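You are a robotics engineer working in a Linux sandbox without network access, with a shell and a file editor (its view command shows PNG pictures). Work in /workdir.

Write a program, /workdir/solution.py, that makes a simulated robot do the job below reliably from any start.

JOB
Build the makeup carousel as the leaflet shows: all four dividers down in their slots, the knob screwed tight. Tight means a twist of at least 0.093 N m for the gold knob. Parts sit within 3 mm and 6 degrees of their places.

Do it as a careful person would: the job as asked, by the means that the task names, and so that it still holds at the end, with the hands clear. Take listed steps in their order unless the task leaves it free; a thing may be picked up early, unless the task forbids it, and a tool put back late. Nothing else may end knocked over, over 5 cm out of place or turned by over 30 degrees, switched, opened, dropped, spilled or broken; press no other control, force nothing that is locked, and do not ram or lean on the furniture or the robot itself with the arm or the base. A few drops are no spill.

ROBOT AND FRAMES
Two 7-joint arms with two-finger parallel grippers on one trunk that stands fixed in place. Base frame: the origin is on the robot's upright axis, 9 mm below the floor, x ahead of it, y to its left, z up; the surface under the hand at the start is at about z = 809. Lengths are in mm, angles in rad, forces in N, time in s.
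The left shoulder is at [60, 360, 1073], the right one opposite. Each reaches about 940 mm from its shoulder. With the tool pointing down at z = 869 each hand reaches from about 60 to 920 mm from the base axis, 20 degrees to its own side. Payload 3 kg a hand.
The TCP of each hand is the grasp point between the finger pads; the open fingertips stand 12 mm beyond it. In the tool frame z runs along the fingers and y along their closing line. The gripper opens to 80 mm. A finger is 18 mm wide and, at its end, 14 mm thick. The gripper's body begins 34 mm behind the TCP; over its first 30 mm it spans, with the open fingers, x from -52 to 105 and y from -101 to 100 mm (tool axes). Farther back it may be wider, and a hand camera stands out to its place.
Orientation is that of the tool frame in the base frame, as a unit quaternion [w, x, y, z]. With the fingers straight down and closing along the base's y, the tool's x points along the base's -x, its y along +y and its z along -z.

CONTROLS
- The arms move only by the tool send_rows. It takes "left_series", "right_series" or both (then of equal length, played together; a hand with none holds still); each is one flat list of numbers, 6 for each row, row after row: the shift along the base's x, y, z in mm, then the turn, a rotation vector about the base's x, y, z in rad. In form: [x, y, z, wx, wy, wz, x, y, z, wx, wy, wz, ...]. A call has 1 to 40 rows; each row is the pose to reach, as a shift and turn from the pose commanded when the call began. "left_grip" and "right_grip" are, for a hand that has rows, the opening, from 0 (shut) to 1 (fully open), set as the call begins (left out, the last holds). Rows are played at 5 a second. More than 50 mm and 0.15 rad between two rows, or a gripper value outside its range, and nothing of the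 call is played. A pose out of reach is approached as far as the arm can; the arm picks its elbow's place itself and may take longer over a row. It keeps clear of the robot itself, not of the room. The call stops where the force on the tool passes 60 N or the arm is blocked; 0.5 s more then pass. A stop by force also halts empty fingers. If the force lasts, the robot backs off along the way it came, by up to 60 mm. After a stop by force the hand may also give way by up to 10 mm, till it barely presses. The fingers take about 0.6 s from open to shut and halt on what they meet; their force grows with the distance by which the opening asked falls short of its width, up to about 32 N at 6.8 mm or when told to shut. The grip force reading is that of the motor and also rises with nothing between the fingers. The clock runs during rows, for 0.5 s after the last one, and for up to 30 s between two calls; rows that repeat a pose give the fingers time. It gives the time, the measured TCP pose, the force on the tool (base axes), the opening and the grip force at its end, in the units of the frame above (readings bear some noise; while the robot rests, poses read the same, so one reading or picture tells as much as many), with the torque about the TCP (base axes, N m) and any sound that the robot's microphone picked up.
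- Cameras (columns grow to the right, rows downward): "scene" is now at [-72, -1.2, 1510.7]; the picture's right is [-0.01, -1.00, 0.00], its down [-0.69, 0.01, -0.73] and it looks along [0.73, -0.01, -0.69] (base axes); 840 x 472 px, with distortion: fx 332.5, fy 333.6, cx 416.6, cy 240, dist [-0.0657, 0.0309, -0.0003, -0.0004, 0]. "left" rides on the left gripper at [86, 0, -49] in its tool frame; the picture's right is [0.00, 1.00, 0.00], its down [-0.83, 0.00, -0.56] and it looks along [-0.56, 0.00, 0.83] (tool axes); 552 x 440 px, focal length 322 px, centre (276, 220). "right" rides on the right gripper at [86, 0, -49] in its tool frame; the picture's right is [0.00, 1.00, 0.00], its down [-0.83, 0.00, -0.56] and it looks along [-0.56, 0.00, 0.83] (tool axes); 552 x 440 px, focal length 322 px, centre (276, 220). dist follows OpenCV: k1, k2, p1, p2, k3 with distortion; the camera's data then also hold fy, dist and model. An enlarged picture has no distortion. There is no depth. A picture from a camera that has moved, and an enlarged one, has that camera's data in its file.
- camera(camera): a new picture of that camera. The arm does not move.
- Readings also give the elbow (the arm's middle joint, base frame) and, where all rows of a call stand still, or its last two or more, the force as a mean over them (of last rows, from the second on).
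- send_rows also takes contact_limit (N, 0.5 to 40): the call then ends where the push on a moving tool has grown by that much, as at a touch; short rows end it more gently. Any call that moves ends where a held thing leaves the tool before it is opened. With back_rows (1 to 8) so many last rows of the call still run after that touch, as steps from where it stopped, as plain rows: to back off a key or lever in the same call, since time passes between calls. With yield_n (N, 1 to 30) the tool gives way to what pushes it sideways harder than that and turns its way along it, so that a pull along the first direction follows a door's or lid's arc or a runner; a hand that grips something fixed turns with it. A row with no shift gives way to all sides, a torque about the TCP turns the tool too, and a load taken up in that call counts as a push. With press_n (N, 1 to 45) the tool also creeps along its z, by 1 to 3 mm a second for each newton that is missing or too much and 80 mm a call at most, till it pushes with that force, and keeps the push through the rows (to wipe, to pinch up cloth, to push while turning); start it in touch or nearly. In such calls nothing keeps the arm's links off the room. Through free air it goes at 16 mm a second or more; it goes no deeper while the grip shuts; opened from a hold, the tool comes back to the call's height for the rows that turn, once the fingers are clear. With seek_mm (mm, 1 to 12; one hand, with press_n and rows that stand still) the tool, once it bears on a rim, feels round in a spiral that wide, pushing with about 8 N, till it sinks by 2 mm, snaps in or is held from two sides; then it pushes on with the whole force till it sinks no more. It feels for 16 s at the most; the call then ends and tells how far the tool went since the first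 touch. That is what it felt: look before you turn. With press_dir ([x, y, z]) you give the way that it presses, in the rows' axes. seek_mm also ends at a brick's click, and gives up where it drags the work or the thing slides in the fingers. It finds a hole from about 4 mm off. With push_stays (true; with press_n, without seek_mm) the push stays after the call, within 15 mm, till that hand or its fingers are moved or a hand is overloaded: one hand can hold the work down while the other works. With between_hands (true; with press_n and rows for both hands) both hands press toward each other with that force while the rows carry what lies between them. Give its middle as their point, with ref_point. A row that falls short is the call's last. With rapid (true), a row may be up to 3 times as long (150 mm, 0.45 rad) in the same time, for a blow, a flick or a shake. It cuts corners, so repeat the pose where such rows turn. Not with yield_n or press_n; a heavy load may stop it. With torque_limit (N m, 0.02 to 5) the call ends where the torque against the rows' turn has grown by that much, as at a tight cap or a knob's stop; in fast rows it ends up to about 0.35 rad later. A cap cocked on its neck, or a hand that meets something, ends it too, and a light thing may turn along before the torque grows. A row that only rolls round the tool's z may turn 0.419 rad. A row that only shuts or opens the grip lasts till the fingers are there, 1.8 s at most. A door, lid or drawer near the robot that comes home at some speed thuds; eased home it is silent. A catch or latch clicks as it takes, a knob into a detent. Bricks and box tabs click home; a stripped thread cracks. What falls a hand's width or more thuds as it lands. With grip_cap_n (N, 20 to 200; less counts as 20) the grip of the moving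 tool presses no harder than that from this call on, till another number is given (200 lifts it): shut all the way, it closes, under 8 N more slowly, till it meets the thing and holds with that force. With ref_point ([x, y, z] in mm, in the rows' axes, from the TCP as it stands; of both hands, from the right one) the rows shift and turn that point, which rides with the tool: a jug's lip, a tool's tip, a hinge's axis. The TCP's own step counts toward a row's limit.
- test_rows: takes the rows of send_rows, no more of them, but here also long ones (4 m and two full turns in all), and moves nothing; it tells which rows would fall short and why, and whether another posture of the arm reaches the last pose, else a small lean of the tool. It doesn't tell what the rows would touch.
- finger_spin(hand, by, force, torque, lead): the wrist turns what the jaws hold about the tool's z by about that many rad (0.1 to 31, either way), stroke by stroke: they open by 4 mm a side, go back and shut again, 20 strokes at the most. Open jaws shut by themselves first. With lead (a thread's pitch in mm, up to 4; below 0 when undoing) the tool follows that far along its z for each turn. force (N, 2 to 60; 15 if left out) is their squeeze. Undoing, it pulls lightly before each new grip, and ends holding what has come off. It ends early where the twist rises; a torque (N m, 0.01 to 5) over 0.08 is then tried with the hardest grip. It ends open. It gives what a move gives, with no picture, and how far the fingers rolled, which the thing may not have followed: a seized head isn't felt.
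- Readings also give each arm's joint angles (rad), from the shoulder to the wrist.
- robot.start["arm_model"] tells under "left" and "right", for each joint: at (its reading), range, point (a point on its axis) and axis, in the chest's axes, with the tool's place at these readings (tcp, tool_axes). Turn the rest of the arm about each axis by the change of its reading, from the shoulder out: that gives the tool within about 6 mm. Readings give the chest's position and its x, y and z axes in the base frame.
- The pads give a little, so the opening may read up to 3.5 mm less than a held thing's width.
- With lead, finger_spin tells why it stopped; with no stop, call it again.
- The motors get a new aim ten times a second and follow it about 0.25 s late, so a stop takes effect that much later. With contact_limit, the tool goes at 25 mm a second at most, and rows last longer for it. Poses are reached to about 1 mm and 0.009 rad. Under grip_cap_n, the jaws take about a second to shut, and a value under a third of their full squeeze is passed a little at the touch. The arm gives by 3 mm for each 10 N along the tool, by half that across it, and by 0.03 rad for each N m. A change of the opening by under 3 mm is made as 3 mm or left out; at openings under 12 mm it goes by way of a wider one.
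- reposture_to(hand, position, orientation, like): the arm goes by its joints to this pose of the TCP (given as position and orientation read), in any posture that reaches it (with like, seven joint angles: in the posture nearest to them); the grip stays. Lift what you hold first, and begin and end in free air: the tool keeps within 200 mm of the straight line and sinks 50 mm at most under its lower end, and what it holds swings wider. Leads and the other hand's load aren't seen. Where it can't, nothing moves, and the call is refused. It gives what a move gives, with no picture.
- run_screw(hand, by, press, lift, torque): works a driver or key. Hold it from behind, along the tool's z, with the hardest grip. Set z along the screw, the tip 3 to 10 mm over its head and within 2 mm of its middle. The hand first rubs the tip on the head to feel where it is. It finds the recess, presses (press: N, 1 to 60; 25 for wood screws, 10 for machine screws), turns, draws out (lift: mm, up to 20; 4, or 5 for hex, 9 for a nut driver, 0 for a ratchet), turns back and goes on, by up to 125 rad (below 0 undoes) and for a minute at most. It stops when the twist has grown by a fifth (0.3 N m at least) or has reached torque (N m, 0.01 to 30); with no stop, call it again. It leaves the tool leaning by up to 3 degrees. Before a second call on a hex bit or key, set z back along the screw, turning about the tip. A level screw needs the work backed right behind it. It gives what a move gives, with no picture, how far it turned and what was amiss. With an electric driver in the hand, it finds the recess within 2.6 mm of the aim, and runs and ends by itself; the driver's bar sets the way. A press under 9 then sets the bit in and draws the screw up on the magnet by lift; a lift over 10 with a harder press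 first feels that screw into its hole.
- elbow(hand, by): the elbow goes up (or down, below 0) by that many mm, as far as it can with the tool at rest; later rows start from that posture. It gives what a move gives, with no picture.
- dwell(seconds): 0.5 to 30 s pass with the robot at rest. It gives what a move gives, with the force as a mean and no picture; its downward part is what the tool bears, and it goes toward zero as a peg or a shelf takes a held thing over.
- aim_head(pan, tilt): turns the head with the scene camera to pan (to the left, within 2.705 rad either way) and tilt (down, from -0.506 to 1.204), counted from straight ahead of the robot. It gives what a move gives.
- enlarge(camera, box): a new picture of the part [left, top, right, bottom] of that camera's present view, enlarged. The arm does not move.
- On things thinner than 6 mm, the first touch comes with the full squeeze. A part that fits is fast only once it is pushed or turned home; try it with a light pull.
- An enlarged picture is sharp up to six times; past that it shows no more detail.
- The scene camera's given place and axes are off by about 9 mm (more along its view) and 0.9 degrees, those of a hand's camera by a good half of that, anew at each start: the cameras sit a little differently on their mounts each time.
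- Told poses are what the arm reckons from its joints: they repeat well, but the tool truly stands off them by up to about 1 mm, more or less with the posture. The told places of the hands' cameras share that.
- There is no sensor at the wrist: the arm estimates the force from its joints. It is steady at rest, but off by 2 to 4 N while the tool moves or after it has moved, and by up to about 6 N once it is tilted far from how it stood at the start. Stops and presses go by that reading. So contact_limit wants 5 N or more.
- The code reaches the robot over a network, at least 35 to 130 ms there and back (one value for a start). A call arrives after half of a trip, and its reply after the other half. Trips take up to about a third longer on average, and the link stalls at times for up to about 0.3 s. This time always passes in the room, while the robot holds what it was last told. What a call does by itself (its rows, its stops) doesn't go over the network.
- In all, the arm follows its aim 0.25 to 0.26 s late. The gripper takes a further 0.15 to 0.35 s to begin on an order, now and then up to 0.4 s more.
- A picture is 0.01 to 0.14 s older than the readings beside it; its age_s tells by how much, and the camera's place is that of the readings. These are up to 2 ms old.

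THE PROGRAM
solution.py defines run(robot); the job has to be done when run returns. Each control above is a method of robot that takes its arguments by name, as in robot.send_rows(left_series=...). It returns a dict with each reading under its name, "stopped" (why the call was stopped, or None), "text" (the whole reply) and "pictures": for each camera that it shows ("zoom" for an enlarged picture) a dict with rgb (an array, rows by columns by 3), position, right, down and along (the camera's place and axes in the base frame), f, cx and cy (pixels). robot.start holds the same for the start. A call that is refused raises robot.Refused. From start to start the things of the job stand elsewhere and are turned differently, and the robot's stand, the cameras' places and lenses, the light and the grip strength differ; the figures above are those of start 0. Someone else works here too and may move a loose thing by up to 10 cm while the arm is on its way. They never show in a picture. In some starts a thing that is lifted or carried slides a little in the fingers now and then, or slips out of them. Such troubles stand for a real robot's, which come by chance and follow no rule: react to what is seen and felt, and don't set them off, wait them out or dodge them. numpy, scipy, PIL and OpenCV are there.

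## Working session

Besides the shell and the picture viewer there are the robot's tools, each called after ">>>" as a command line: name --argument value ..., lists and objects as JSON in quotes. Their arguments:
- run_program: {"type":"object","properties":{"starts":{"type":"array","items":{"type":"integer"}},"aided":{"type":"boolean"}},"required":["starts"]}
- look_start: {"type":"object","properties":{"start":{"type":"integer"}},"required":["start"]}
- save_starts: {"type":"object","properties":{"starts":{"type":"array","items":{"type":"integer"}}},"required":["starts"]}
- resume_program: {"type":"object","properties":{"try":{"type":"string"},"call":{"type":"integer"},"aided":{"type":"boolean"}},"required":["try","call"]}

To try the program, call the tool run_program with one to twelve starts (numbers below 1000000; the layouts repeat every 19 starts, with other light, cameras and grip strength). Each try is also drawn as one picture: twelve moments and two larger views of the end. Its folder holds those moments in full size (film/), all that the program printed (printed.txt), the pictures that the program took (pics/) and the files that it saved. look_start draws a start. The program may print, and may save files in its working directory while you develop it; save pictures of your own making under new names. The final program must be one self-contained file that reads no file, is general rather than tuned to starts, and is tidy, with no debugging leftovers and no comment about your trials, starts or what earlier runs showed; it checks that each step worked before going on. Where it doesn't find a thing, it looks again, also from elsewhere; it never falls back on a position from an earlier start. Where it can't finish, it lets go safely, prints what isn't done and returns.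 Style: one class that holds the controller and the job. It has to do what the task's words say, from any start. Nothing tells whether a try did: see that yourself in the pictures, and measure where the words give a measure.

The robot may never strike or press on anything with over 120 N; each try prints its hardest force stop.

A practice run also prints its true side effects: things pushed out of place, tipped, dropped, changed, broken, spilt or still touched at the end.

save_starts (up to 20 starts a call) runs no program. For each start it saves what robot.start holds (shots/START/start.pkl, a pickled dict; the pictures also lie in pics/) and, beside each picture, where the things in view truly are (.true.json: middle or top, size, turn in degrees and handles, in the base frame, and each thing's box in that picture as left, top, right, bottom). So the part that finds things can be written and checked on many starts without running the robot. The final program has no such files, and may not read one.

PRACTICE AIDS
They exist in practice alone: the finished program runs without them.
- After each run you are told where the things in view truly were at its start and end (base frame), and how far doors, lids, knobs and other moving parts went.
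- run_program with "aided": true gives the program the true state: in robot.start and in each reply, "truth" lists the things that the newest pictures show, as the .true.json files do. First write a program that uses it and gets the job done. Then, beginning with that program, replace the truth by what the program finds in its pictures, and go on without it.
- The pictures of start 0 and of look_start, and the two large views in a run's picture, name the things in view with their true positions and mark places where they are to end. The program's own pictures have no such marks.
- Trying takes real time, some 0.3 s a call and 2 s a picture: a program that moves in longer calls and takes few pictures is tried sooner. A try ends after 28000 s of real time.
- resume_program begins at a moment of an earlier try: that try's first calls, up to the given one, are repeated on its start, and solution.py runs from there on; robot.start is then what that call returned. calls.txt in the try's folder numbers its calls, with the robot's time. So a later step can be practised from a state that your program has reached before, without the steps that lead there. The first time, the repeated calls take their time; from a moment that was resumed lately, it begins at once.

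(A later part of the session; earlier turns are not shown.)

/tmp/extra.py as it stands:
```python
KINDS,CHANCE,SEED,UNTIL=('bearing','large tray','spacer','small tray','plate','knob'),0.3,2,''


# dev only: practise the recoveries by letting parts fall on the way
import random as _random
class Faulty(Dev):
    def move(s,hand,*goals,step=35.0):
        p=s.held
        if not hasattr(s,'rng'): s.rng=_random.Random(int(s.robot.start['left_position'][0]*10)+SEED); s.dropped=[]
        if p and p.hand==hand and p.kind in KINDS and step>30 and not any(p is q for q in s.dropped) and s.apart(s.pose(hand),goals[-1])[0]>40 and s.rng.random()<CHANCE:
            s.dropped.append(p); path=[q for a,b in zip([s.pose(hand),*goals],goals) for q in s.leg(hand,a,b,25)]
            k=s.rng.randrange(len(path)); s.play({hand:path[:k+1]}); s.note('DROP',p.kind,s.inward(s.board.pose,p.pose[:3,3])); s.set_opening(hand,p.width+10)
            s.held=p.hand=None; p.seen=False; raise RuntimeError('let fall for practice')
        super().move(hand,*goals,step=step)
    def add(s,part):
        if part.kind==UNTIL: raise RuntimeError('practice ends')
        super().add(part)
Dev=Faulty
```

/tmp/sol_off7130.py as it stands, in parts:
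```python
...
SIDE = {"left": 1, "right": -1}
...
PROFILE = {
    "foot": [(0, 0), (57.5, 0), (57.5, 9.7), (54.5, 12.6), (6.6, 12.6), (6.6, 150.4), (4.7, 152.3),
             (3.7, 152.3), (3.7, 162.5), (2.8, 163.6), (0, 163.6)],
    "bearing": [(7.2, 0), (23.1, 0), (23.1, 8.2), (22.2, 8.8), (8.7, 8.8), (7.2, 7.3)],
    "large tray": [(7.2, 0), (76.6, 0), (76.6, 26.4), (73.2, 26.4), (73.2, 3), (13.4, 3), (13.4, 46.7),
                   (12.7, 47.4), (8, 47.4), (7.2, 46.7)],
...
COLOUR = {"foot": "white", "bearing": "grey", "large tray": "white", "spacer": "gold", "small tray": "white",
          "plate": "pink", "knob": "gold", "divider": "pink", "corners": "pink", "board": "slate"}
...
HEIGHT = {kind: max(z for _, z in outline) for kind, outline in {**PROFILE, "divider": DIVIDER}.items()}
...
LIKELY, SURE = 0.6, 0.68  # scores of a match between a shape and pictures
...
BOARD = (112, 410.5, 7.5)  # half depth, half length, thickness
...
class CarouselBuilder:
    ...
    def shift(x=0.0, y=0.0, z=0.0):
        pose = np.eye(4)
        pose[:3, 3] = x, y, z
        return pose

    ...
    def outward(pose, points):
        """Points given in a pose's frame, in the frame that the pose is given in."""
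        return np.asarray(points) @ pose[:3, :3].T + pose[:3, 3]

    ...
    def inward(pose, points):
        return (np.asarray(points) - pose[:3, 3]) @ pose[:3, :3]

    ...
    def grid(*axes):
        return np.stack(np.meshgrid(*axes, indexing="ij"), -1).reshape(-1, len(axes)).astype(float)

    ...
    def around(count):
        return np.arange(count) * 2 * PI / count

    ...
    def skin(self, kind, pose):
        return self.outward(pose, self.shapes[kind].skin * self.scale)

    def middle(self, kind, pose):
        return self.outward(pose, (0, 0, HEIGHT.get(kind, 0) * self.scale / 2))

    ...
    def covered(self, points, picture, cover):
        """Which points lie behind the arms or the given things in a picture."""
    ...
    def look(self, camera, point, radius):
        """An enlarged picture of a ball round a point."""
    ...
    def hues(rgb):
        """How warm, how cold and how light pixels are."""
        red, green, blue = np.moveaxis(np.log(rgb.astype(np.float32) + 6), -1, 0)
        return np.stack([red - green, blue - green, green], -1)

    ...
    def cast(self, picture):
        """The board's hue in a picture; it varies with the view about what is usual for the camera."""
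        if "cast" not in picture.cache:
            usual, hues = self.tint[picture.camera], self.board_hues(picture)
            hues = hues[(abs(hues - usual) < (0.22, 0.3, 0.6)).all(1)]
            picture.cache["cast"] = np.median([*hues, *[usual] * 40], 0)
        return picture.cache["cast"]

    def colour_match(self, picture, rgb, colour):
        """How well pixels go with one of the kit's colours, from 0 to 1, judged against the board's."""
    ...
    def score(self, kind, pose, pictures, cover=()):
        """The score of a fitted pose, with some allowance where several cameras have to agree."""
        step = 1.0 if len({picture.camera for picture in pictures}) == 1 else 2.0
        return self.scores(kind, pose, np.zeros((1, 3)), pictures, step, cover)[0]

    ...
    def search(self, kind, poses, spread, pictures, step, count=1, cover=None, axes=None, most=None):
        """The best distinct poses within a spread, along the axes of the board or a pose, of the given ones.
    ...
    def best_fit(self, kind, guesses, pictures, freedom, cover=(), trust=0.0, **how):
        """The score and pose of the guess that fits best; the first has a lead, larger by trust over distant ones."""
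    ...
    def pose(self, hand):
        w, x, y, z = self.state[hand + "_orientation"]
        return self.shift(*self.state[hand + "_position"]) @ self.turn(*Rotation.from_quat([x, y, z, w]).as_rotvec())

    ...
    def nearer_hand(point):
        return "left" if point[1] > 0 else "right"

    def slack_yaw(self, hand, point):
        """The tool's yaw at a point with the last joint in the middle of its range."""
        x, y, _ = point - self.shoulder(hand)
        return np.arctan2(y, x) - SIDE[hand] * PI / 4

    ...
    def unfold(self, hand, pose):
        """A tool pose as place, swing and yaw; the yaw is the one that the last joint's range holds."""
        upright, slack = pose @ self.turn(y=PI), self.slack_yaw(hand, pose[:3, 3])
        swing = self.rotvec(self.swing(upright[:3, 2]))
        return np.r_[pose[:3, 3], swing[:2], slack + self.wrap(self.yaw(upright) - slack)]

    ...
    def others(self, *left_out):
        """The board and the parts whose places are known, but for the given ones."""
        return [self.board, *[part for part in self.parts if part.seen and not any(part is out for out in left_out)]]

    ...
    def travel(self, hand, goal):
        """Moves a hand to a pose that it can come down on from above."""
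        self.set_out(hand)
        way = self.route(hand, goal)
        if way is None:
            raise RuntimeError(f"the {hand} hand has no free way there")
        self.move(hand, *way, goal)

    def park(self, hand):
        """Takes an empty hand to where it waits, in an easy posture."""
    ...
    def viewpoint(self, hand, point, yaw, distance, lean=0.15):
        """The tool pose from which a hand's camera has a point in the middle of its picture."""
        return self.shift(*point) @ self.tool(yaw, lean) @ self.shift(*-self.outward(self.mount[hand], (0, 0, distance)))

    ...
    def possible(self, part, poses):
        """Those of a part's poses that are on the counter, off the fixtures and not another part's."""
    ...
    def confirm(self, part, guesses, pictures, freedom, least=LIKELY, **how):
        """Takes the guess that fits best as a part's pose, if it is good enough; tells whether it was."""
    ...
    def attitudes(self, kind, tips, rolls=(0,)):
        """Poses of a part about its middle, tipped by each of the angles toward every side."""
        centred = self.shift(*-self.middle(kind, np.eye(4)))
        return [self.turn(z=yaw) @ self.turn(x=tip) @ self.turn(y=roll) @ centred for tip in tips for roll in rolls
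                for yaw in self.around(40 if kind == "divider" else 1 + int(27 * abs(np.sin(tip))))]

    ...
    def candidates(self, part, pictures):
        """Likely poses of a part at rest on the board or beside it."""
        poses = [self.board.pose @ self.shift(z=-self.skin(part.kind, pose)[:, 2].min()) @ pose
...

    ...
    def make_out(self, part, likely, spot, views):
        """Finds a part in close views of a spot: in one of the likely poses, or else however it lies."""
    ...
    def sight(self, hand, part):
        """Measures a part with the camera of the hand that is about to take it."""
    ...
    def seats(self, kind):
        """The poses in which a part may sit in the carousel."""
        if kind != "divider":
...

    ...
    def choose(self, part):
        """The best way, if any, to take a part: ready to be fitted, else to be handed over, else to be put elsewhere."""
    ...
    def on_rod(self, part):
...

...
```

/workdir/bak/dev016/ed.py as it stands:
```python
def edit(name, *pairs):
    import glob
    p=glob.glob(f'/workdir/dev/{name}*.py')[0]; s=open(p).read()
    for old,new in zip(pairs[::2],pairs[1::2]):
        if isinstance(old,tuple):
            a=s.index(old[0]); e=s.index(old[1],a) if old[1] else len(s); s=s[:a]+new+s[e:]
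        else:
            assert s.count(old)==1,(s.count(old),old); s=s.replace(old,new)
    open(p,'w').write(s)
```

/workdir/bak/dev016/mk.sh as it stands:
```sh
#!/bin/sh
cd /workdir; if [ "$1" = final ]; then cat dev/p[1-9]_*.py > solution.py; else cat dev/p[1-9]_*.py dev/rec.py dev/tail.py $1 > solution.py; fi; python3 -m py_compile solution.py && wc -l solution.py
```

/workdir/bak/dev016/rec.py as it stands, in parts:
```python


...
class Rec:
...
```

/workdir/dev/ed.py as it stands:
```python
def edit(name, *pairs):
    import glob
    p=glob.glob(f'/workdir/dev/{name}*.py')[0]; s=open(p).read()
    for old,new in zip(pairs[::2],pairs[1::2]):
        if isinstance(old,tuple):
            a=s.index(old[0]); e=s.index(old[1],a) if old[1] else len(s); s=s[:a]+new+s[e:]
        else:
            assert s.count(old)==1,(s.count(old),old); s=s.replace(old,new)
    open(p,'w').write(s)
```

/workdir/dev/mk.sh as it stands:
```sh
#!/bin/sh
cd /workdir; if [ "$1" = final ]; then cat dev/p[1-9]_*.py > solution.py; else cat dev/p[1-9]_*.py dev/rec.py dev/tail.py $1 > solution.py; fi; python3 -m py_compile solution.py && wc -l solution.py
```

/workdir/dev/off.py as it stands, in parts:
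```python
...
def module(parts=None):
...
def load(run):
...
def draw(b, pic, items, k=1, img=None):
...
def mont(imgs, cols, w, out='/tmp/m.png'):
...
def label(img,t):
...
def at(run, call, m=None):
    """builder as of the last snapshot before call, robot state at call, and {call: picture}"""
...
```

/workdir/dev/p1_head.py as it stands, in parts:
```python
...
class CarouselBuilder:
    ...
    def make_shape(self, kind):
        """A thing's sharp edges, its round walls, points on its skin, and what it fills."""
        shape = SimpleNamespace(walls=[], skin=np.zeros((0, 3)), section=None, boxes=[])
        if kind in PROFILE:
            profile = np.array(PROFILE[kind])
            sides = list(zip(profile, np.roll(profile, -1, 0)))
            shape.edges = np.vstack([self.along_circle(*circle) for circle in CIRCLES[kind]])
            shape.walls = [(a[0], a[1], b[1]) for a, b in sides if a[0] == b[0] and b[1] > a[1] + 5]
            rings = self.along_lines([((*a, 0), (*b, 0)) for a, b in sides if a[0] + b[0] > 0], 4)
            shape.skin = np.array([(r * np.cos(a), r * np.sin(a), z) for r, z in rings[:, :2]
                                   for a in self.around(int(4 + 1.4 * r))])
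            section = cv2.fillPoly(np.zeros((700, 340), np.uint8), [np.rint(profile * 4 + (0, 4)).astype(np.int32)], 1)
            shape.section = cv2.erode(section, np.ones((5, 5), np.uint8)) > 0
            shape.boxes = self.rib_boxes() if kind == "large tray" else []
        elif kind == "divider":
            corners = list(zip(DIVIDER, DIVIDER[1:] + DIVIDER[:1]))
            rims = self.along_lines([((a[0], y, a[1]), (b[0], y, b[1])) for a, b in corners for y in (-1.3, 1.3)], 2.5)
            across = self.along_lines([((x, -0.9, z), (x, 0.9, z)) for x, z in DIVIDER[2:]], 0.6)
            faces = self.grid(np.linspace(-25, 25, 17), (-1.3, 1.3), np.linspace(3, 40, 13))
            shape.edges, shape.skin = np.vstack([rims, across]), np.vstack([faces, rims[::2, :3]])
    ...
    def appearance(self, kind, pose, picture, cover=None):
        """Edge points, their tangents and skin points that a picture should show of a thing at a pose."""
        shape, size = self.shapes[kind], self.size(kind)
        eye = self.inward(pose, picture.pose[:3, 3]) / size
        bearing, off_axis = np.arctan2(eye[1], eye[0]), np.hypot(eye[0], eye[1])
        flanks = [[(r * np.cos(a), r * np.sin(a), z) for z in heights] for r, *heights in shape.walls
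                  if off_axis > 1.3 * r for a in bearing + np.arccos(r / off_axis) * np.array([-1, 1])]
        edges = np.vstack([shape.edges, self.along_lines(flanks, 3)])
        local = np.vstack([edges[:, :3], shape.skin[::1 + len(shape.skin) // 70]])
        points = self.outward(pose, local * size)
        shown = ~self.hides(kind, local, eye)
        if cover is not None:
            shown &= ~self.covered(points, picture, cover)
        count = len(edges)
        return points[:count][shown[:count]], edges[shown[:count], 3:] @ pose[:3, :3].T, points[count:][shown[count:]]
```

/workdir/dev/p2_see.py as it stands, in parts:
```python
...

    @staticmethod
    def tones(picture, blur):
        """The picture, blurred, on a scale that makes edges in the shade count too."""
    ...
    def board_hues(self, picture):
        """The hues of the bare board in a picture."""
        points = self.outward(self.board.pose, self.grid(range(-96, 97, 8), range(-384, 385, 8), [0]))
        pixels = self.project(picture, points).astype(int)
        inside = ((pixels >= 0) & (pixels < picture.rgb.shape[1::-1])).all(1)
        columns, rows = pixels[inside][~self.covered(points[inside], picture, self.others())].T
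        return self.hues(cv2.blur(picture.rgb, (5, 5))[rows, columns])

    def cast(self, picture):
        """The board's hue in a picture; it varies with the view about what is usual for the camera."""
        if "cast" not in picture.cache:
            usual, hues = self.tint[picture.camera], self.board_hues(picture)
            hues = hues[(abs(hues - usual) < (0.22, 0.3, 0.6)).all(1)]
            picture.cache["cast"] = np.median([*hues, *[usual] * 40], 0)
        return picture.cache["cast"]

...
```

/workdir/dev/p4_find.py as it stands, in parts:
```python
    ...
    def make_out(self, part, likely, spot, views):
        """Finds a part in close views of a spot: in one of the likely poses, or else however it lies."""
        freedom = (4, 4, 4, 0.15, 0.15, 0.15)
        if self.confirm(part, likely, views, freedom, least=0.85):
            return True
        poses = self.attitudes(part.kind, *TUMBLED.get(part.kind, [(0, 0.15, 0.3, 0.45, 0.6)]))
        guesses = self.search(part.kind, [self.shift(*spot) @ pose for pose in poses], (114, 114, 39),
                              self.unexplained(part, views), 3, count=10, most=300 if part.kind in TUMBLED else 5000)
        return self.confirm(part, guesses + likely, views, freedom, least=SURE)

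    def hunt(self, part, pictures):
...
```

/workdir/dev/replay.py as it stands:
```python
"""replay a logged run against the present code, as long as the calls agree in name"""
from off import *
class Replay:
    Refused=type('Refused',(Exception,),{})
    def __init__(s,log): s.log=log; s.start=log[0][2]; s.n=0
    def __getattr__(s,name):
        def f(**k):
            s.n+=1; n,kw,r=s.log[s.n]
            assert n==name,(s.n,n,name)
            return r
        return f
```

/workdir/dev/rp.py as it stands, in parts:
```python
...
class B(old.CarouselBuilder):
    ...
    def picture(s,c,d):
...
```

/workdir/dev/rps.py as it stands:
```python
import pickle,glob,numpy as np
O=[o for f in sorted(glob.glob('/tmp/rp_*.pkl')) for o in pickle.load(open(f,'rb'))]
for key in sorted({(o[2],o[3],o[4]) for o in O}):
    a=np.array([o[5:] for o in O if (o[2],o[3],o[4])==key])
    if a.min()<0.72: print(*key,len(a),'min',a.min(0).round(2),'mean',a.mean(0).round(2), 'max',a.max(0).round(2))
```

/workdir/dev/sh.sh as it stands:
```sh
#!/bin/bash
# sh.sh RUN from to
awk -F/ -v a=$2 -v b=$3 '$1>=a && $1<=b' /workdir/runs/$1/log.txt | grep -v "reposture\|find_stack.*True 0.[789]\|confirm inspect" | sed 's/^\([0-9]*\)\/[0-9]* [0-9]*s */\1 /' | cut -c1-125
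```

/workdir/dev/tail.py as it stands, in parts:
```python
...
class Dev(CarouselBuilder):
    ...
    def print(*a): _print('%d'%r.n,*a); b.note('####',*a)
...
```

```bash
cd /workdir/dev; cat > /tmp/v.py <<'EOF'
from off import *
m=module(); ims=[]; ims2=[]
for run,c in (('025_start37',269),('025_start37',339),('025_start37',340),('024_start27',268),('024_start36',289)):
    m,b,P=at(run,c,m); p=P[c]; print(p.camera,(b.cast(p)-b.tint[p.camera]).round(2))
    g=b.colour_match(p,cv2.blur(p.rgb,(3,3)),'gold')
    ims.append(p.rgb); ims2.append(np.repeat((g*255).astype(np.uint8)[...,None],3,2))
mont(ims+ims2,5,360)
EOF
./py /tmp/v.py
```

```text
right [0. 0. 0.]
left [ 0.08  0.09 -0.13]
right [0. 0. 0.]
right [0. 0. 0.]
right [0. 0. 0.]
```

View /tmp/m.png

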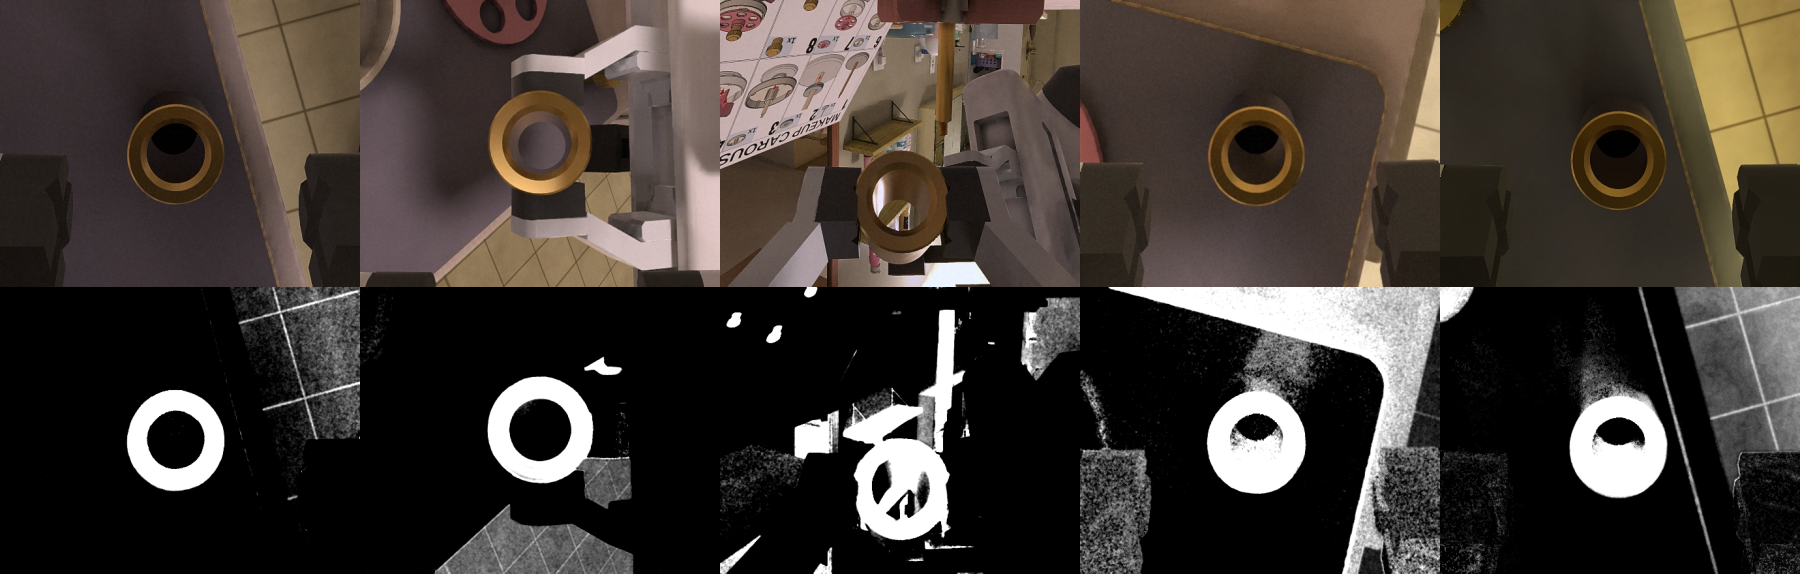

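```bash
cd /workdir/dev; cat > /tmp/e6.py <<'EOF'
from ed import edit
edit('p1',
'''        shape = SimpleNamespace(walls=[], skin=np.zeros((0, 3)), section=None, boxes=[])
''','''        shape = SimpleNamespace(walls=[], skin=np.zeros((0, 3)), ends=None, section=None, boxes=[])
''',
'''"""A thing's sharp edges, its round walls, points on its skin, and what it fills."""''',
'''"""A thing's sharp edges, its round walls, points on its skin and on its end faces, and what it fills."""''',
'''            shape.skin = np.array([(r * np.cos(a), r * np.sin(a), z) for r, z in rings[:, :2]
                                   for a in self.around(int(4 + 1.4 * r))])
''','''            shape.skin, shape.ends = self.revolved(rings), self.revolved(rings[abs(rings[:, 4]) < 0.9])
''',
'''    @staticmethod
    def board_outline(''','''    def revolved(self, rings):
        return np.array([(r * np.cos(a), r * np.sin(a), z) for r, z, *_ in rings for a in self.around(int(4 + 1.4 * r))])

    @staticmethod
    def board_outline(''',
'''        local = np.vstack([edges[:, :3], shape.skin[::1 + len(shape.skin) // 70]])
''','''        skin = shape.ends if kind in PROFILE and off_axis < 0.55 * abs(eye[2]) else shape.skin
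        local = np.vstack([edges[:, :3], skin[::1 + len(skin) // 70]])
''')
edit('p2',
('        points = self.outward(self.board.pose, self.grid(range(-96', '    def cast('),
'''        eye, pixels = picture.pose[:3, 3], self.grid(*[range(8, size, 18) for size in picture.rgb.shape[1::-1]])
        rays = np.c_[pixels - picture.centre, np.full(len(pixels), picture.f)] @ picture.pose[:3, :3].T
        points = eye + rays * (self.board.pose[2, 3] - eye[2]) / np.minimum(rays[:, 2:], -1)
        inside = (abs(self.inward(self.board.pose, points)[:, :2]) < 0.95 * np.array(BOARD[:2])).all(1)
        columns, rows = pixels[inside & ~self.covered(points, picture, self.others())].astype(int).T
        return self.hues(cv2.blur(picture.rgb, (5, 5))[rows, columns])

''', '*[usual] * 40', '*[usual] * 30')
EOF
./py /tmp/e6.py; rm /tmp/rp_*.pkl
(./py rp.py dev024 024_start27 > /tmp/a.txt 2>&1 & ./py rp.py dev024 024_start36 > /tmp/b.txt 2>&1; wait); cat /tmp/a.txt /tmp/b.txt | grep -v "^knob\|^divider"; sed -i 's/<0.72/<0.76/' rps.py; ./py rps.py
```

```text
The carousel is built and its knob is tight.
bearing: there is less room round it than it seemed
The carousel is built and its knob is tight.
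centre_on knob True 8 min [0.67 0.67] mean [0.72 0.72] max [0.78 0.78]
find_stack foot False 3 min [0.15 0.01] mean [0.32 0.28] max [0.57 0.64]
find_stack foot True 14 min [0.58 0.65] mean [0.84 0.85] max [0.9  0.92]
inspect bearing False 1 min [0.25 0.25] mean [0.25 0.25] max [0.25 0.25]
inspect knob False 1 min [0.07 0.08] mean [0.07 0.08] max [0.07 0.08]
inspect knob True 2 min [0.74 0.74] mean [0.75 0.75] max [0.76 0.76]
measure_grip divider True 8 min [0.57 0.76] mean [0.67 0.82] max [0.79 0.85]
measure_grip knob True 2 min [0.72 0.72] mean [0.73 0.73] max [0.73 0.73]
measure_grip large tray True 2 min [0.72 0.83] mean [0.74 0.83] max [0.76 0.83]
measure_grip plate True 2 min [0.75 0.76] mean [0.77 0.77] max [0.79 0.79]
measure_grip small tray True 2 min [0.72 0.85] mean [0.79 0.85] max [0.85 0.85]
sight divider True 8 min [0.7 0.9] mean [0.83 0.93] max [0.95 0.95]
take_stock plate True 19 min [0.7  0.71] mean [0.8 0.8] max [0.91 0.91]
```

```bash
cd /workdir/dev; cat > /tmp/v.py <<'EOF'
from off import *
m,b,P=at('025_start38',76)
mont([label(P[k].rgb.copy(),f'{k}') for k in (57,58,59)],3,520)
EOF
./py /tmp/v.py; grep -n "True" ../runs/025_start38/log.txt | grep -v find_stack | sed -n 4,12p | cut -c1-150;  sh sh.sh 025_start38 450 464
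```

```text
173:458/216 1145s choose bearing right final True cost 2.29 open 62.66 [764.79, -509.02, 847.58, -0.0, 0.22, 0.0] cpu 6.18
450 confirm make_out bearing False -0.0 3 
450 confirm make_out bearing False 0.29 3 
457 confirm make_out bearing False -0.0 3 
457 confirm make_out bearing True 0.69 3 err [129.9, -493.1, -130.0] tilt 40/28
457 hunted cpu 74.5
458 choose bearing right final True cost 2.29 open 62.66 [764.79, -509.02, 847.58, -0.0, 0.22, 0.0] cpu 6.18
462 confirm sight bearing False 0.23 1 
462 #### bearing: it is no longer where it was
```

View /tmp/m.png

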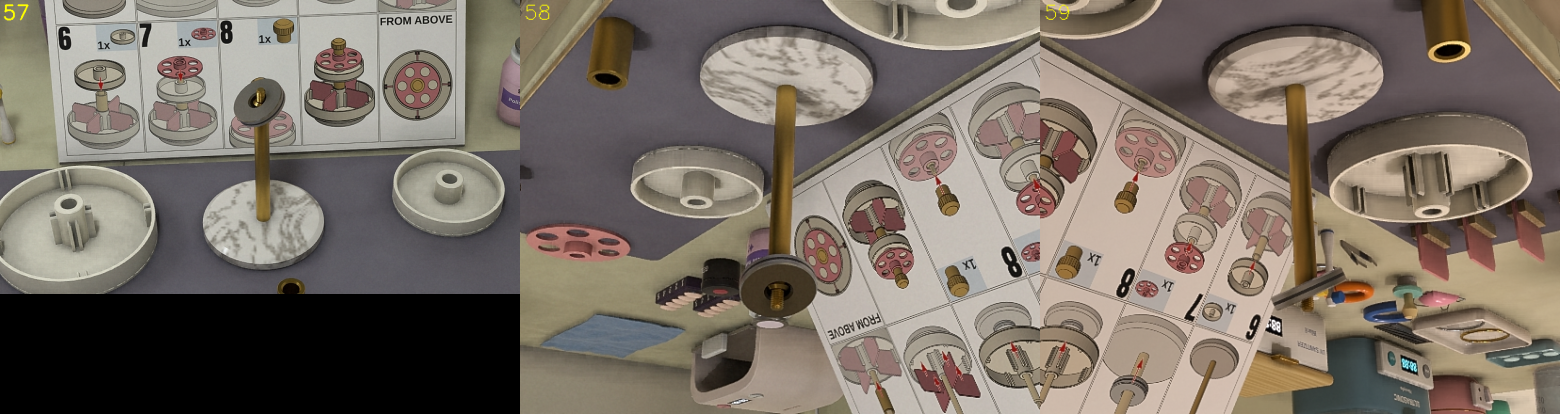

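```bash
cd /workdir/dev; cat > /tmp/e7.py <<'EOF'
from ed import edit
edit('p4',
('    def hunt(', '    def sight('),
'''    def close_views(self, spot):
        """Pictures of a spot from the nearer hand, as close as that gets, and from the head."""
        hand, views = self.nearer_hand(spot), []
        for yaw in self.slack_yaw(hand, spot) + 0.5 * SIDE[hand] + np.array([-0.7, 0.7]):
            with contextlib.suppress(RuntimeError):
                self.travel(hand, self.viewpoint(hand, spot, yaw, 280, lean=0))
            views.append(self.look(hand, spot, 120))
        self.park(hand)
        return [*views, self.look("scene", spot, 110)]

    def hunt(self, part, pictures):
        """Looks for a part from close by: at likely places, on the carousel, then all along the board."""
        likely = self.possible(part, [part.pose, *self.candidates(part, pictures)])[:3]
        spots = [np.r_[self.middle(part.kind, pose)[:2], self.board.pose[2, 3] + 35] for pose in likely]
        spots += [*self.outward(self.foot.pose, [(0, 0, 35), (0, 0, 135)]),
                  *self.outward(self.board.pose, self.grid([20], np.linspace(480, -480, 7), [35]))]
        visited = [np.zeros(3)]
        for spot in spots:
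            if cdist([spot], visited).min() < 50:
                continue
            visited.append(spot)
            views = self.close_views(spot)
            part.seen = self.make_out(part, likely, spot, views)
            if part.seen:
                for twin in self.parts:
                    twin.seen = twin.seen or twin.kind == part.kind and self.make_out(twin, [twin.pose], spot, views)
                return
        raise RuntimeError("it is not to be seen")

''')
edit('p6',
'''        x, y, z = self.inward(self.foot.pose, part.pose[:3, 3])
        return np.hypot(x, y) < 4 and z < HEIGHT["foot"] * self.scale - 1.5
''','''        """Whether a part is on the rod, and upright enough to go on down."""
        x, y, z = self.inward(self.foot.pose, part.pose[:3, 3])
        return np.hypot(x, y) < 4 and z < HEIGHT["foot"] * self.scale - 1.5 and part.pose[2, 2] > np.cos(0.2)
''')
EOF
./py /tmp/e7.py; cat res.py; UNTIL=3 ./py res.py 025_start38 62
```

```text
"""res.py RUN CALL [body.py]: builds solution.py for resume_program at a snapshot call (prints the snapshots near it)"""
import pickle,sys,base64,zlib,os
run,call=sys.argv[1],int(sys.argv[2]); st=pickle.load(open(f'/workdir/runs/{run}/states.pkl','rb')); log=pickle.load(open(f'/workdir/runs/{run}/log.pkl','rb'))
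k=max(k for k in st if k<=call); state={}
for n,kw,r in log[:k+1]:
    if n not in('camera','enlarge','test_rows'): state.update(r)
state['pictures']=log[0][2]['pictures']; d=pickle.loads(st[k]); d.pop('fixtures')
blob=base64.b85encode(zlib.compress(pickle.dumps((d,state))))
open('/tmp/extra.py','w').write(f'''

import base64 as _b64, zlib as _z
_D,_S=_pickle.loads(_z.decompress(_b64.b85decode({blob!r})))
for _c,_p in _S['pictures'].items(): _p['rgb']=np.zeros((472,840,3) if _c=='scene' else (440,552,3),np.uint8)
UNTIL={os.environ.get('UNTIL')!r}
class Resumed(Dev):
    def find_kit(s):
        s.robot.start=_S; s.robot.log[0]=('start',{{}},s.robot.strip(_S)); s.state=dict(_S); fresh=vars(s.parts[0]); vars(s).update(_D); s.dividers=s.parts[3:7]; s.count=0
        for p in s.parts: vars(p).update({{k:v for k,v in fresh.items() if k not in vars(p)}})
        s.map_fixtures()
    def add(s,part):
        if part.fitted: return
        s.count+=1
        if UNTIL and s.count>int(UNTIL): raise RuntimeError('practice ends')
        super().add(part)
Dev=Resumed
'''+(open(sys.argv[3]).read() if len(sys.argv)>3 else ''))
os.system('sh /workdir/dev/mk.sh /tmp/extra.py'); print('resume',run,'at call',k)
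1771 solution.py
resume 025_start38 at call 62
```

>>> resume_program --try "025_start38" --call 62 --aided true

```text
start 38: the program ran to its end; ended at 4889 s after 1635 calls; force stops 0; side effects: none; picture: runs/027_start38/film.png
truly, at the start (base frame, mm): carousel foot middle [630.0, -17.0, 899.0], turned -89.0 degrees; steel bearing middle [530.0, -166.0, 821.0], turned -55.0 degrees; large carousel tray middle [620.0, 162.0, 841.0], turned -77.0 degrees; gold spacer middle [514.0, -38.0, 836.0], turned 27.0 degrees; small carousel tray middle [661.0, -201.0, 830.0], turned -89.0 degrees; pink lipstick plate middle [645.0, -422.0, 824.0], turned 173.0 degrees; pink divider middle [552.0, 321.0, 839.0], turned -89.0 degrees; pink divider middle [599.0, 322.0, 839.0], turned -89.0 degrees; pink divider middle [645.0, 322.0, 839.0], turned -89.0 degrees; pink divider middle [692.0, 323.0, 839.0], turned -89.0 degrees; gold knob middle [526.0, -285.0, 832.0], turned -45.0 degrees; dabber dish middle [802.0, -305.0, 899.0], slid to -0.0 (shut 0.0, open 4.0); carousel work board middle [615.0, -17.0, 818.0], turned -89.0 degrees; polish remover dabber middle [802.0, -305.0, 850.0], turned -89.0 degrees; carousel leaflet middle [840.0, -19.0, 943.0], turned -89.0 degrees; spare toothbrush head middle [781.0, 250.0, 847.0], turned -89.0 degrees
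truly, at the end (base frame, mm): carousel foot middle [630.0, -17.0, 899.0], turned -89.0 degrees; steel bearing middle [629.0, -16.0, 968.0], turned -37.0 degrees; large carousel tray middle [620.0, 162.0, 841.0], turned -77.0 degrees; gold spacer middle [514.0, -38.0, 836.0], turned 27.0 degrees; small carousel tray middle [661.0, -201.0, 830.0], turned -89.0 degrees; pink lipstick plate middle [645.0, -422.0, 824.0], turned 173.0 degrees; pink divider middle [552.0, 321.0, 839.0], turned -89.0 degrees; pink divider middle [599.0, 322.0, 839.0], turned -89.0 degrees; pink divider middle [645.0, 322.0, 839.0], turned -89.0 degrees; pink divider middle [692.0, 323.0, 839.0], turned -89.0 degrees; gold knob middle [526.0, -285.0, 832.0], turned -45.0 degrees
truly, parts that move: dabber dish slides from 0 (shut) to 4 (open) mm: -0 at the start, -0 to -0 on the way, -0 at the end; nail care drawer slides from 0 (shut) to 425 (open) mm: 0 at the start, 0 to 0 on the way, 0 at the end; roller set lid turns from 0 (shut) to 92 (open) degrees: -0 at the start, -0 to -0 on the way, -0 at the end; sanitizer start button slides from 0 (shut) to 2 (open) mm: -0 at the start, -0 to -0 on the way, -0 at the end
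t of reach, approached as far as the arm can: row 4 (row 4: the arm is stretched; short by 15.0 mm and 0.0 rad)']
623 bearing: it is not to be seen
648    !! 648 ['right hand out of reach, approached as far as the arm can: row 4 (row 4: the arm is stretched; short by 21.0 mm and 0.0 rad)']
701 bearing: it is not to be seen
781 bearing: it is not to be seen
806    !! 806 ['right hand out of reach, approached as far as the arm can: row 4 (row 4: the arm is stretched; short by 14.0 mm and 0.0 rad)']
860 bearing: it is not to be seen
885    !! 885 ['right hand out of reach, approached as far as the arm can: row 4 (row 4: the arm is stretched; short by 20.0 mm and 0.0 rad)']
938 bearing: it is not to be seen
963    !! 963 ['right hand out of reach, approached as far as the arm can: row 4 (row 4: the arm is stretched; short by 20.0 mm and 0.0 rad)']
1021 bearing: it is no longer where it was
1051    !! 1051 ['right hand out of reach, approached as far as the arm can: row 4 (row 4: the arm is stretched; short by 20.0 mm and 0.0 rad)']
1117 bearing: it is no longer where it was
1146    !! 1146 ['right hand out of reach, approached as far as the arm can: row 4 (row 4: the arm is stretched; short by 20.0 mm and 0.0 rad)']
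1207 bearing: it is not to be seen
1232    !! 1232 ['right hand out of reach, approached as far as the arm can: row 4 (row 4: the arm is stretched; short by 21.0 mm and 0.0 rad)']
1293 bearing: it is not to be seen
1311    !! 1311 ['left hand out of reach, approached as far as the arm can: row 4 (row 4: the arm is stretched; short by 11.0 mm and 0.0 rad)']
1318    !! 1318 ['right hand out of reach, approached as far as the arm can: row 4 (row 4: the arm is stretched; short by 20.0 mm and 0.0 rad)']
1378 bearing: it is not to be seen
1403    !! 1403 ['right hand out of reach, approached as far as the arm can: row 4 (row 4: the arm is stretched; short by 21.0 mm and 0.0 rad)']
1464 bearing: it is not to be seen
1489    !! 1489 ['right hand out of reach, approached as far as the arm can: row 4 (row 4: the arm is stretched; short by 18.0 mm and 0.0 rad)']
1550 bearing: it is not to be seen
1575    !! 1575 ['right hand out of reach, approached as far as the arm can: row 4 (row 4: the arm is stretched; short by 19.0 mm and 0.0 rad)']
1635 bearing: it is not to be seen
1635 Stopped: the bearing could not be fitted. Not done: bearing, large tray, divider, divider, divider, divider, spacer, small tray, plate, knob.
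[('steel bearing', 28)] cpu 1789 pics 743
```

```bash
cd /workdir/dev; ls ../runs | tail -4; sh sh.sh 027_start38 0 90 | grep -v "!!"; cat > /tmp/v.py <<'EOF'
import pickle
log=pickle.load(open('/workdir/runs/027_start38/log.pkl','rb'))
pickle.dump(log[:110],open('/workdir/runs/027_start38/log.pkl','wb'))
EOF
./py /tmp/v.py
```

```text
025_start39
025_start40
025_start41
027_start38
18 gauge 101.11 [630.19, -16.81, 816.65] err [0.2, 0.2, 0.4] tilt 0/0
31 gauge 100.99 [629.57, -17.21, 817.1] err [-0.4, -0.2, 0.7] tilt 0/0
38 choose bearing right final True cost 0.02 open 62.66 [529.46, -163.53, 832.66, -0.69, -0.2, 1.85] cpu 18.52
42 confirm sight bearing True 0.97 1 err [-0.3, 0.3, -0.4] tilt 0/0
44 feel short 0.47 [0.3, 0.9, 3.9] 
51 DROP bearing [13.47, -0.33, 179.3]
52 #### bearing: let fall for practice
59 inspect bearing False [-0.3, -0.96, 166.48]
62 confirm take_stock bearing False 0.48 3 
3 inspect bearing False [-0.46, -1.16, 166.48]
6 confirm take_stock bearing False 0.51 3 
13 confirm make_out bearing False 0.33 3 
13 confirm make_out bearing False 0.35 3 
20 confirm make_out bearing False 0.32 3 
20 confirm make_out bearing False 0.51 3 
27 confirm make_out bearing False 0.23 3 
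27 confirm make_out bearing False 0.46 3 
34 confirm make_out bearing False 0.31 3 
34 confirm make_out bearing False 0.58 3 
41 confirm make_out bearing False -0.0 3 
41 confirm make_out bearing False 0.5 3 
48 confirm make_out bearing False -0.0 3 
48 confirm make_out bearing False 0.6 3 
55 confirm make_out bearing False 0.43 3 
55 confirm make_out bearing False 0.43 3 
62 confirm make_out bearing False 0.23 3 
62 confirm make_out bearing False 0.3 3 
69 confirm make_out bearing False -0.0 3 
69 confirm make_out bearing False 0.3 3 
76 confirm make_out bearing False -0.0 3 
76 confirm make_out bearing False 0.65 3 
76 #### bearing: it is not to be seen
79 inspect bearing False [-0.0, -1.15, 166.48]
82 confirm take_stock bearing False 0.51 3 
89 confirm make_out bearing False 0.28 3 
89 confirm make_out bearing False 0.34 3 
```

```bash
cd /workdir/dev; ls ../runs/027_start38/pics | head -3; ls ../runs/027_start38; cat > /tmp/v.py <<'EOF'
from off import *
import time
m,b,P=at('027_start38',34)
ks=sorted(P)[-3:]; views=[P[k] for k in ks]; part=b.parts[1]; print(ks)
spot=b.outward(b.foot.pose,(0,0,135))
poses=b.attitudes('bearing',(0,.15,.3,.45,.6))
g=b.search('bearing',[b.shift(629,-16,968)@p for p in poses],(4,4,4),views,2,count=3)
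sc,pose=b.best_fit('bearing',g,views,(4,4,4,.15,.15,.15),b.others(part)); print('true',sc,b.middle('bearing',pose),np.degrees(np.arccos(pose[2,2])),[round(b.score('bearing',pose,[v],b.others(part)),2) for v in views])
c=m.COLOUR.pop('bearing'); print([round(b.score('bearing',pose,[v],b.others(part)),2) for v in views]); m.COLOUR['bearing']=c
t=time.time()
g=b.search('bearing',[b.shift(*spot)@p for p in poses],(114,114,39),views,3,count=10,most=5000); print(time.time()-t,[b.middle('bearing',p).round().tolist() for p in g[:5]])
mont([draw(b,v,[('bearing',pose)],2) for v in views]+[np.repeat((b.colour_match(v,cv2.blur(v.rgb,(3,3)),'grey')*255).astype(np.uint8)[...,None],3,2) for v in views],3,520)
EOF
./py /tmp/v.py
```

```text
075_zoom.json
075_zoom.png
076_zoom.json
calls.txt
film
film.png
log.pkl
log.txt
pics
printed.txt
solution.py
states.pkl
[30, 32, 34]
true 0.41860872597537185 [629.16577878 -12.19005154 966.48262474] 30.59153194286281 [np.float64(0.21), np.float64(0.55), np.float64(0.13)]
[np.float64(0.22), np.float64(0.8), np.float64(0.13)]
6.7755537033081055 [[655.0, -129.0, 916.0], [631.0, -126.0, 955.0], [655.0, -126.0, 919.0], [655.0, -129.0, 913.0], [655.0, -129.0, 916.0]]
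```

View /tmp/m.png

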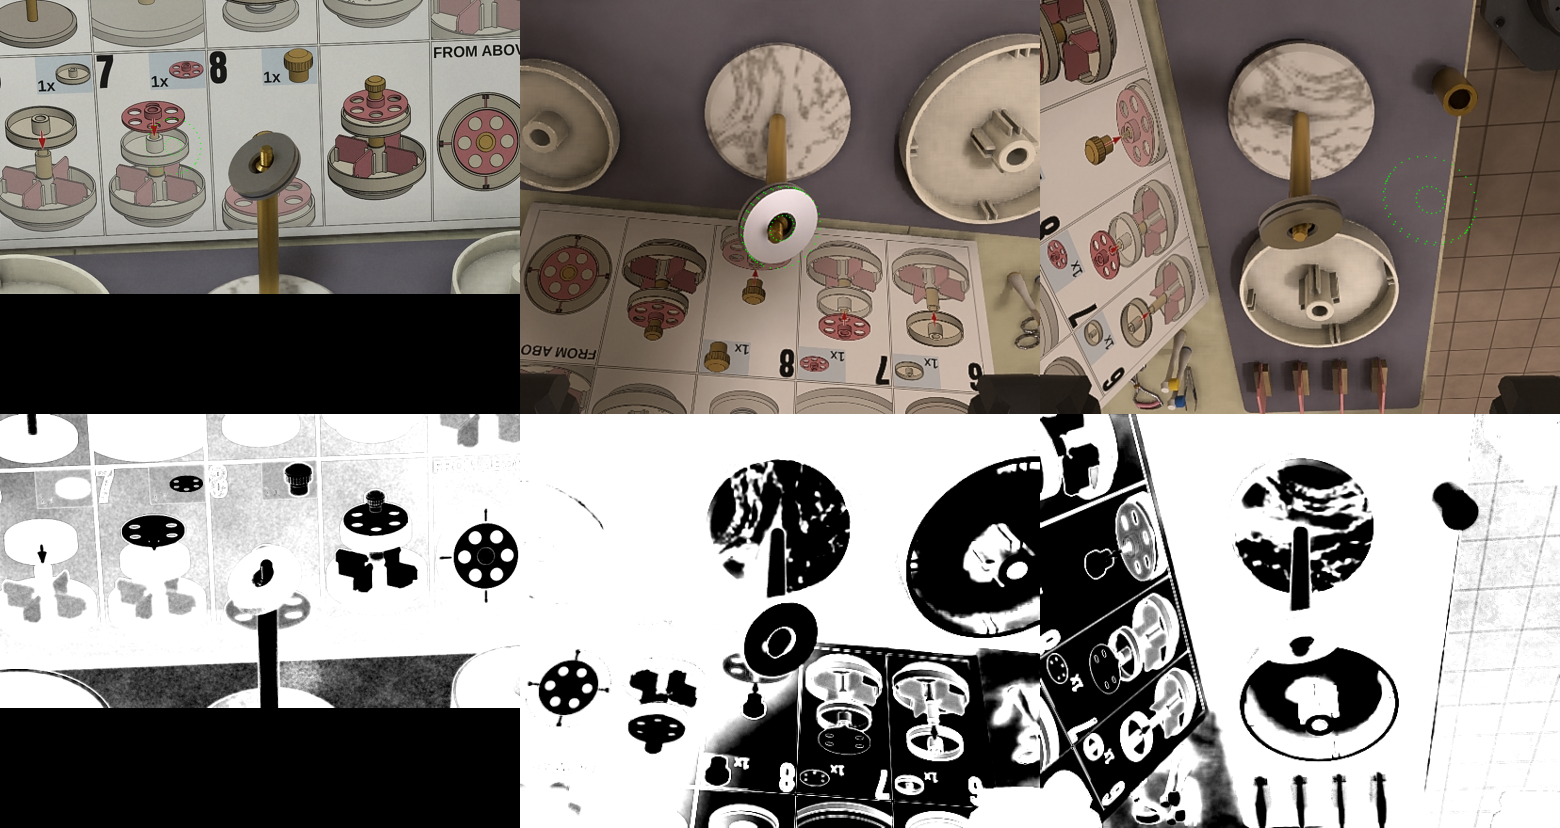

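```bash
cd /workdir/dev; sed -i "s/^    i=0$/    i=0 if first else 1/" off.py; cat > /tmp/e8.py <<'EOF'
from ed import edit
edit('p4',
'''        return self.confirm(part, guesses + likely, views, freedom, least=SURE)
''','''        tip = self.shift(*self.seats("knob")[0][:3, 3])
        guesses += self.search(part.kind, [tip @ pose for pose in poses if part.kind != "divider"], (12, 12, 24), views, 3)
        return self.confirm(part, guesses + likely, views, freedom, least=SURE)
''')
EOF
./py /tmp/e8.py; cat > /tmp/v.py <<'EOF'
from off import *
import time
for c in (13,34):
    m,b,P=at('027_start38',c)
    ks=sorted(P)[-3:]; views=[P[k] for k in ks]; part=b.parts[1]
    t=time.time(); print(b.make_out(part,[],b.outward(b.foot.pose,(0,0,135)),views),b.score('bearing',part.pose,views,b.others(part)),b.middle('bearing',part.pose),np.degrees(np.arccos(part.pose[2,2])),time.time()-t)
part.seen=True; ch=b.choose(part); print(ch.hand,ch.cost,b.unfold(ch.hand,part.pose@ch.symmetry@ch.grasp.pose),b.on_rod(part))
EOF
./py /tmp/v.py
```

```text
True 0.8208143355998587 [628.81078559 -15.94850547 967.39984014] 19.109832038310934 8.117752075195312
True 0.8373250679727964 [628.77722185 -16.20943696 968.17386826] 25.242157385910396 8.729654788970947
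left 0.030148252412804655 [ 6.25138536e+02 -1.34387774e+01  9.78569782e+02  1.62530495e-01
 -6.62237880e-01 -2.21208235e+00] False
```

```bash
cd /workdir/dev; cat > /tmp/e9.py <<'EOF'
from ed import edit
edit('p4',
'''    def close_views(self, spot):
        """Pictures of a spot from the nearer hand, as close as that gets, and from the head."""''',
'''    def close_views(self, spot, sides):
        """Pictures of a spot from the nearer hand, at these angles and as close as it gets, and from the head."""''',
"0.5 * SIDE[hand] + np.array([-0.7, 0.7]):", "SIDE[hand] * np.array(sides):",
"views = self.close_views(spot)", "views = self.close_views(spot, SEARCH_SIDES[part.misses])",
'''        raise RuntimeError("it is not to be seen")''', '''        part.misses += 1
        raise RuntimeError("it is not to be seen")''')
edit('p1', "width=0, tried=[])", "width=0, tried=[], misses=0)",
"LIKELY, SURE =", "SEARCH_SIDES = ((-0.2, 1.2), (0.4, 1.7), (-0.6, 0.7))  # angles of view in each round of the search for a lost part\nLIKELY, SURE =")
edit('p6', '''                print(f"{part.kind}: {mishap}")
''', '''                print(f"{part.kind}: {mishap}")
                if part.misses == len(SEARCH_SIDES):
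                    break
''')
EOF
./py /tmp/e9.py; UNTIL=1 ./py res.py 025_start38 62
```

```text
1777 solution.py
resume 025_start38 at call 62
```

>>> resume_program --try "025_start38" --call 62 --aided true

```text
start 38: the program ran to its end; ended at 186 s after 40 calls; force stops 0; side effects: none; picture: runs/028_start38/film.png
truly, at the start (base frame, mm): carousel foot middle [630.0, -17.0, 899.0], turned -89.0 degrees; steel bearing middle [530.0, -166.0, 821.0], turned -55.0 degrees; large carousel tray middle [620.0, 162.0, 841.0], turned -77.0 degrees; gold spacer middle [514.0, -38.0, 836.0], turned 27.0 degrees; small carousel tray middle [661.0, -201.0, 830.0], turned -89.0 degrees; pink lipstick plate middle [645.0, -422.0, 824.0], turned 173.0 degrees; pink divider middle [552.0, 321.0, 839.0], turned -89.0 degrees; pink divider middle [599.0, 322.0, 839.0], turned -89.0 degrees; pink divider middle [645.0, 322.0, 839.0], turned -89.0 degrees; pink divider middle [692.0, 323.0, 839.0], turned -89.0 degrees; gold knob middle [526.0, -285.0, 832.0], turned -45.0 degrees; dabber dish middle [802.0, -305.0, 899.0], slid to -0.0 (shut 0.0, open 4.0); carousel work board middle [615.0, -17.0, 818.0], turned -89.0 degrees; polish remover dabber middle [802.0, -305.0, 850.0], turned -89.0 degrees; carousel leaflet middle [840.0, -19.0, 943.0], turned -89.0 degrees; spare toothbrush head middle [781.0, 250.0, 847.0], turned -89.0 degrees
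truly, at the end (base frame, mm): carousel foot middle [631.0, -17.0, 899.0], turned -89.0 degrees; steel bearing middle [630.0, -17.0, 834.0], turned -48.0 degrees; large carousel tray middle [620.0, 162.0, 841.0], turned -77.0 degrees; gold spacer middle [514.0, -38.0, 836.0], turned 27.0 degrees; small carousel tray middle [661.0, -201.0, 830.0], turned -89.0 degrees; pink lipstick plate middle [645.0, -422.0, 824.0], turned 173.0 degrees; pink divider middle [552.0, 321.0, 839.0], turned -89.0 degrees; pink divider middle [599.0, 322.0, 839.0], turned -89.0 degrees; pink divider middle [645.0, 322.0, 839.0], turned -89.0 degrees; pink divider middle [692.0, 323.0, 839.0], turned -89.0 degrees; gold knob middle [526.0, -285.0, 832.0], turned -45.0 degrees
truly, parts that move: dabber dish slides from 0 (shut) to 4 (open) mm: -0 at the start, -0 to -0 on the way, -0 at the end; wax warmer dial turns from 0 (shut) to 140 (open) degrees: 0 at the start, 0 to 0 on the way, 0 at the end; nail care drawer slides from 0 (shut) to 425 (open) mm: 0 at the start, 0 to 0 on the way, 0 at the end
40 Stopped: practice ends. Not done: large tray, divider, divider, divider, divider, spacer, small tray, plate, knob.
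[] cpu 19 pics 19
```

```bash
cd /workdir/dev
rm -rf ../runs/027_start38/pics/[2-9]*; mkdir -p ../bak/dev029; cp p?_*.py ../bak/dev029/; sh mk.sh; df -h /workdir | tail -1
```

```text
1760 solution.py
/dev/vda        252G  5.6G   76G   7% /
```

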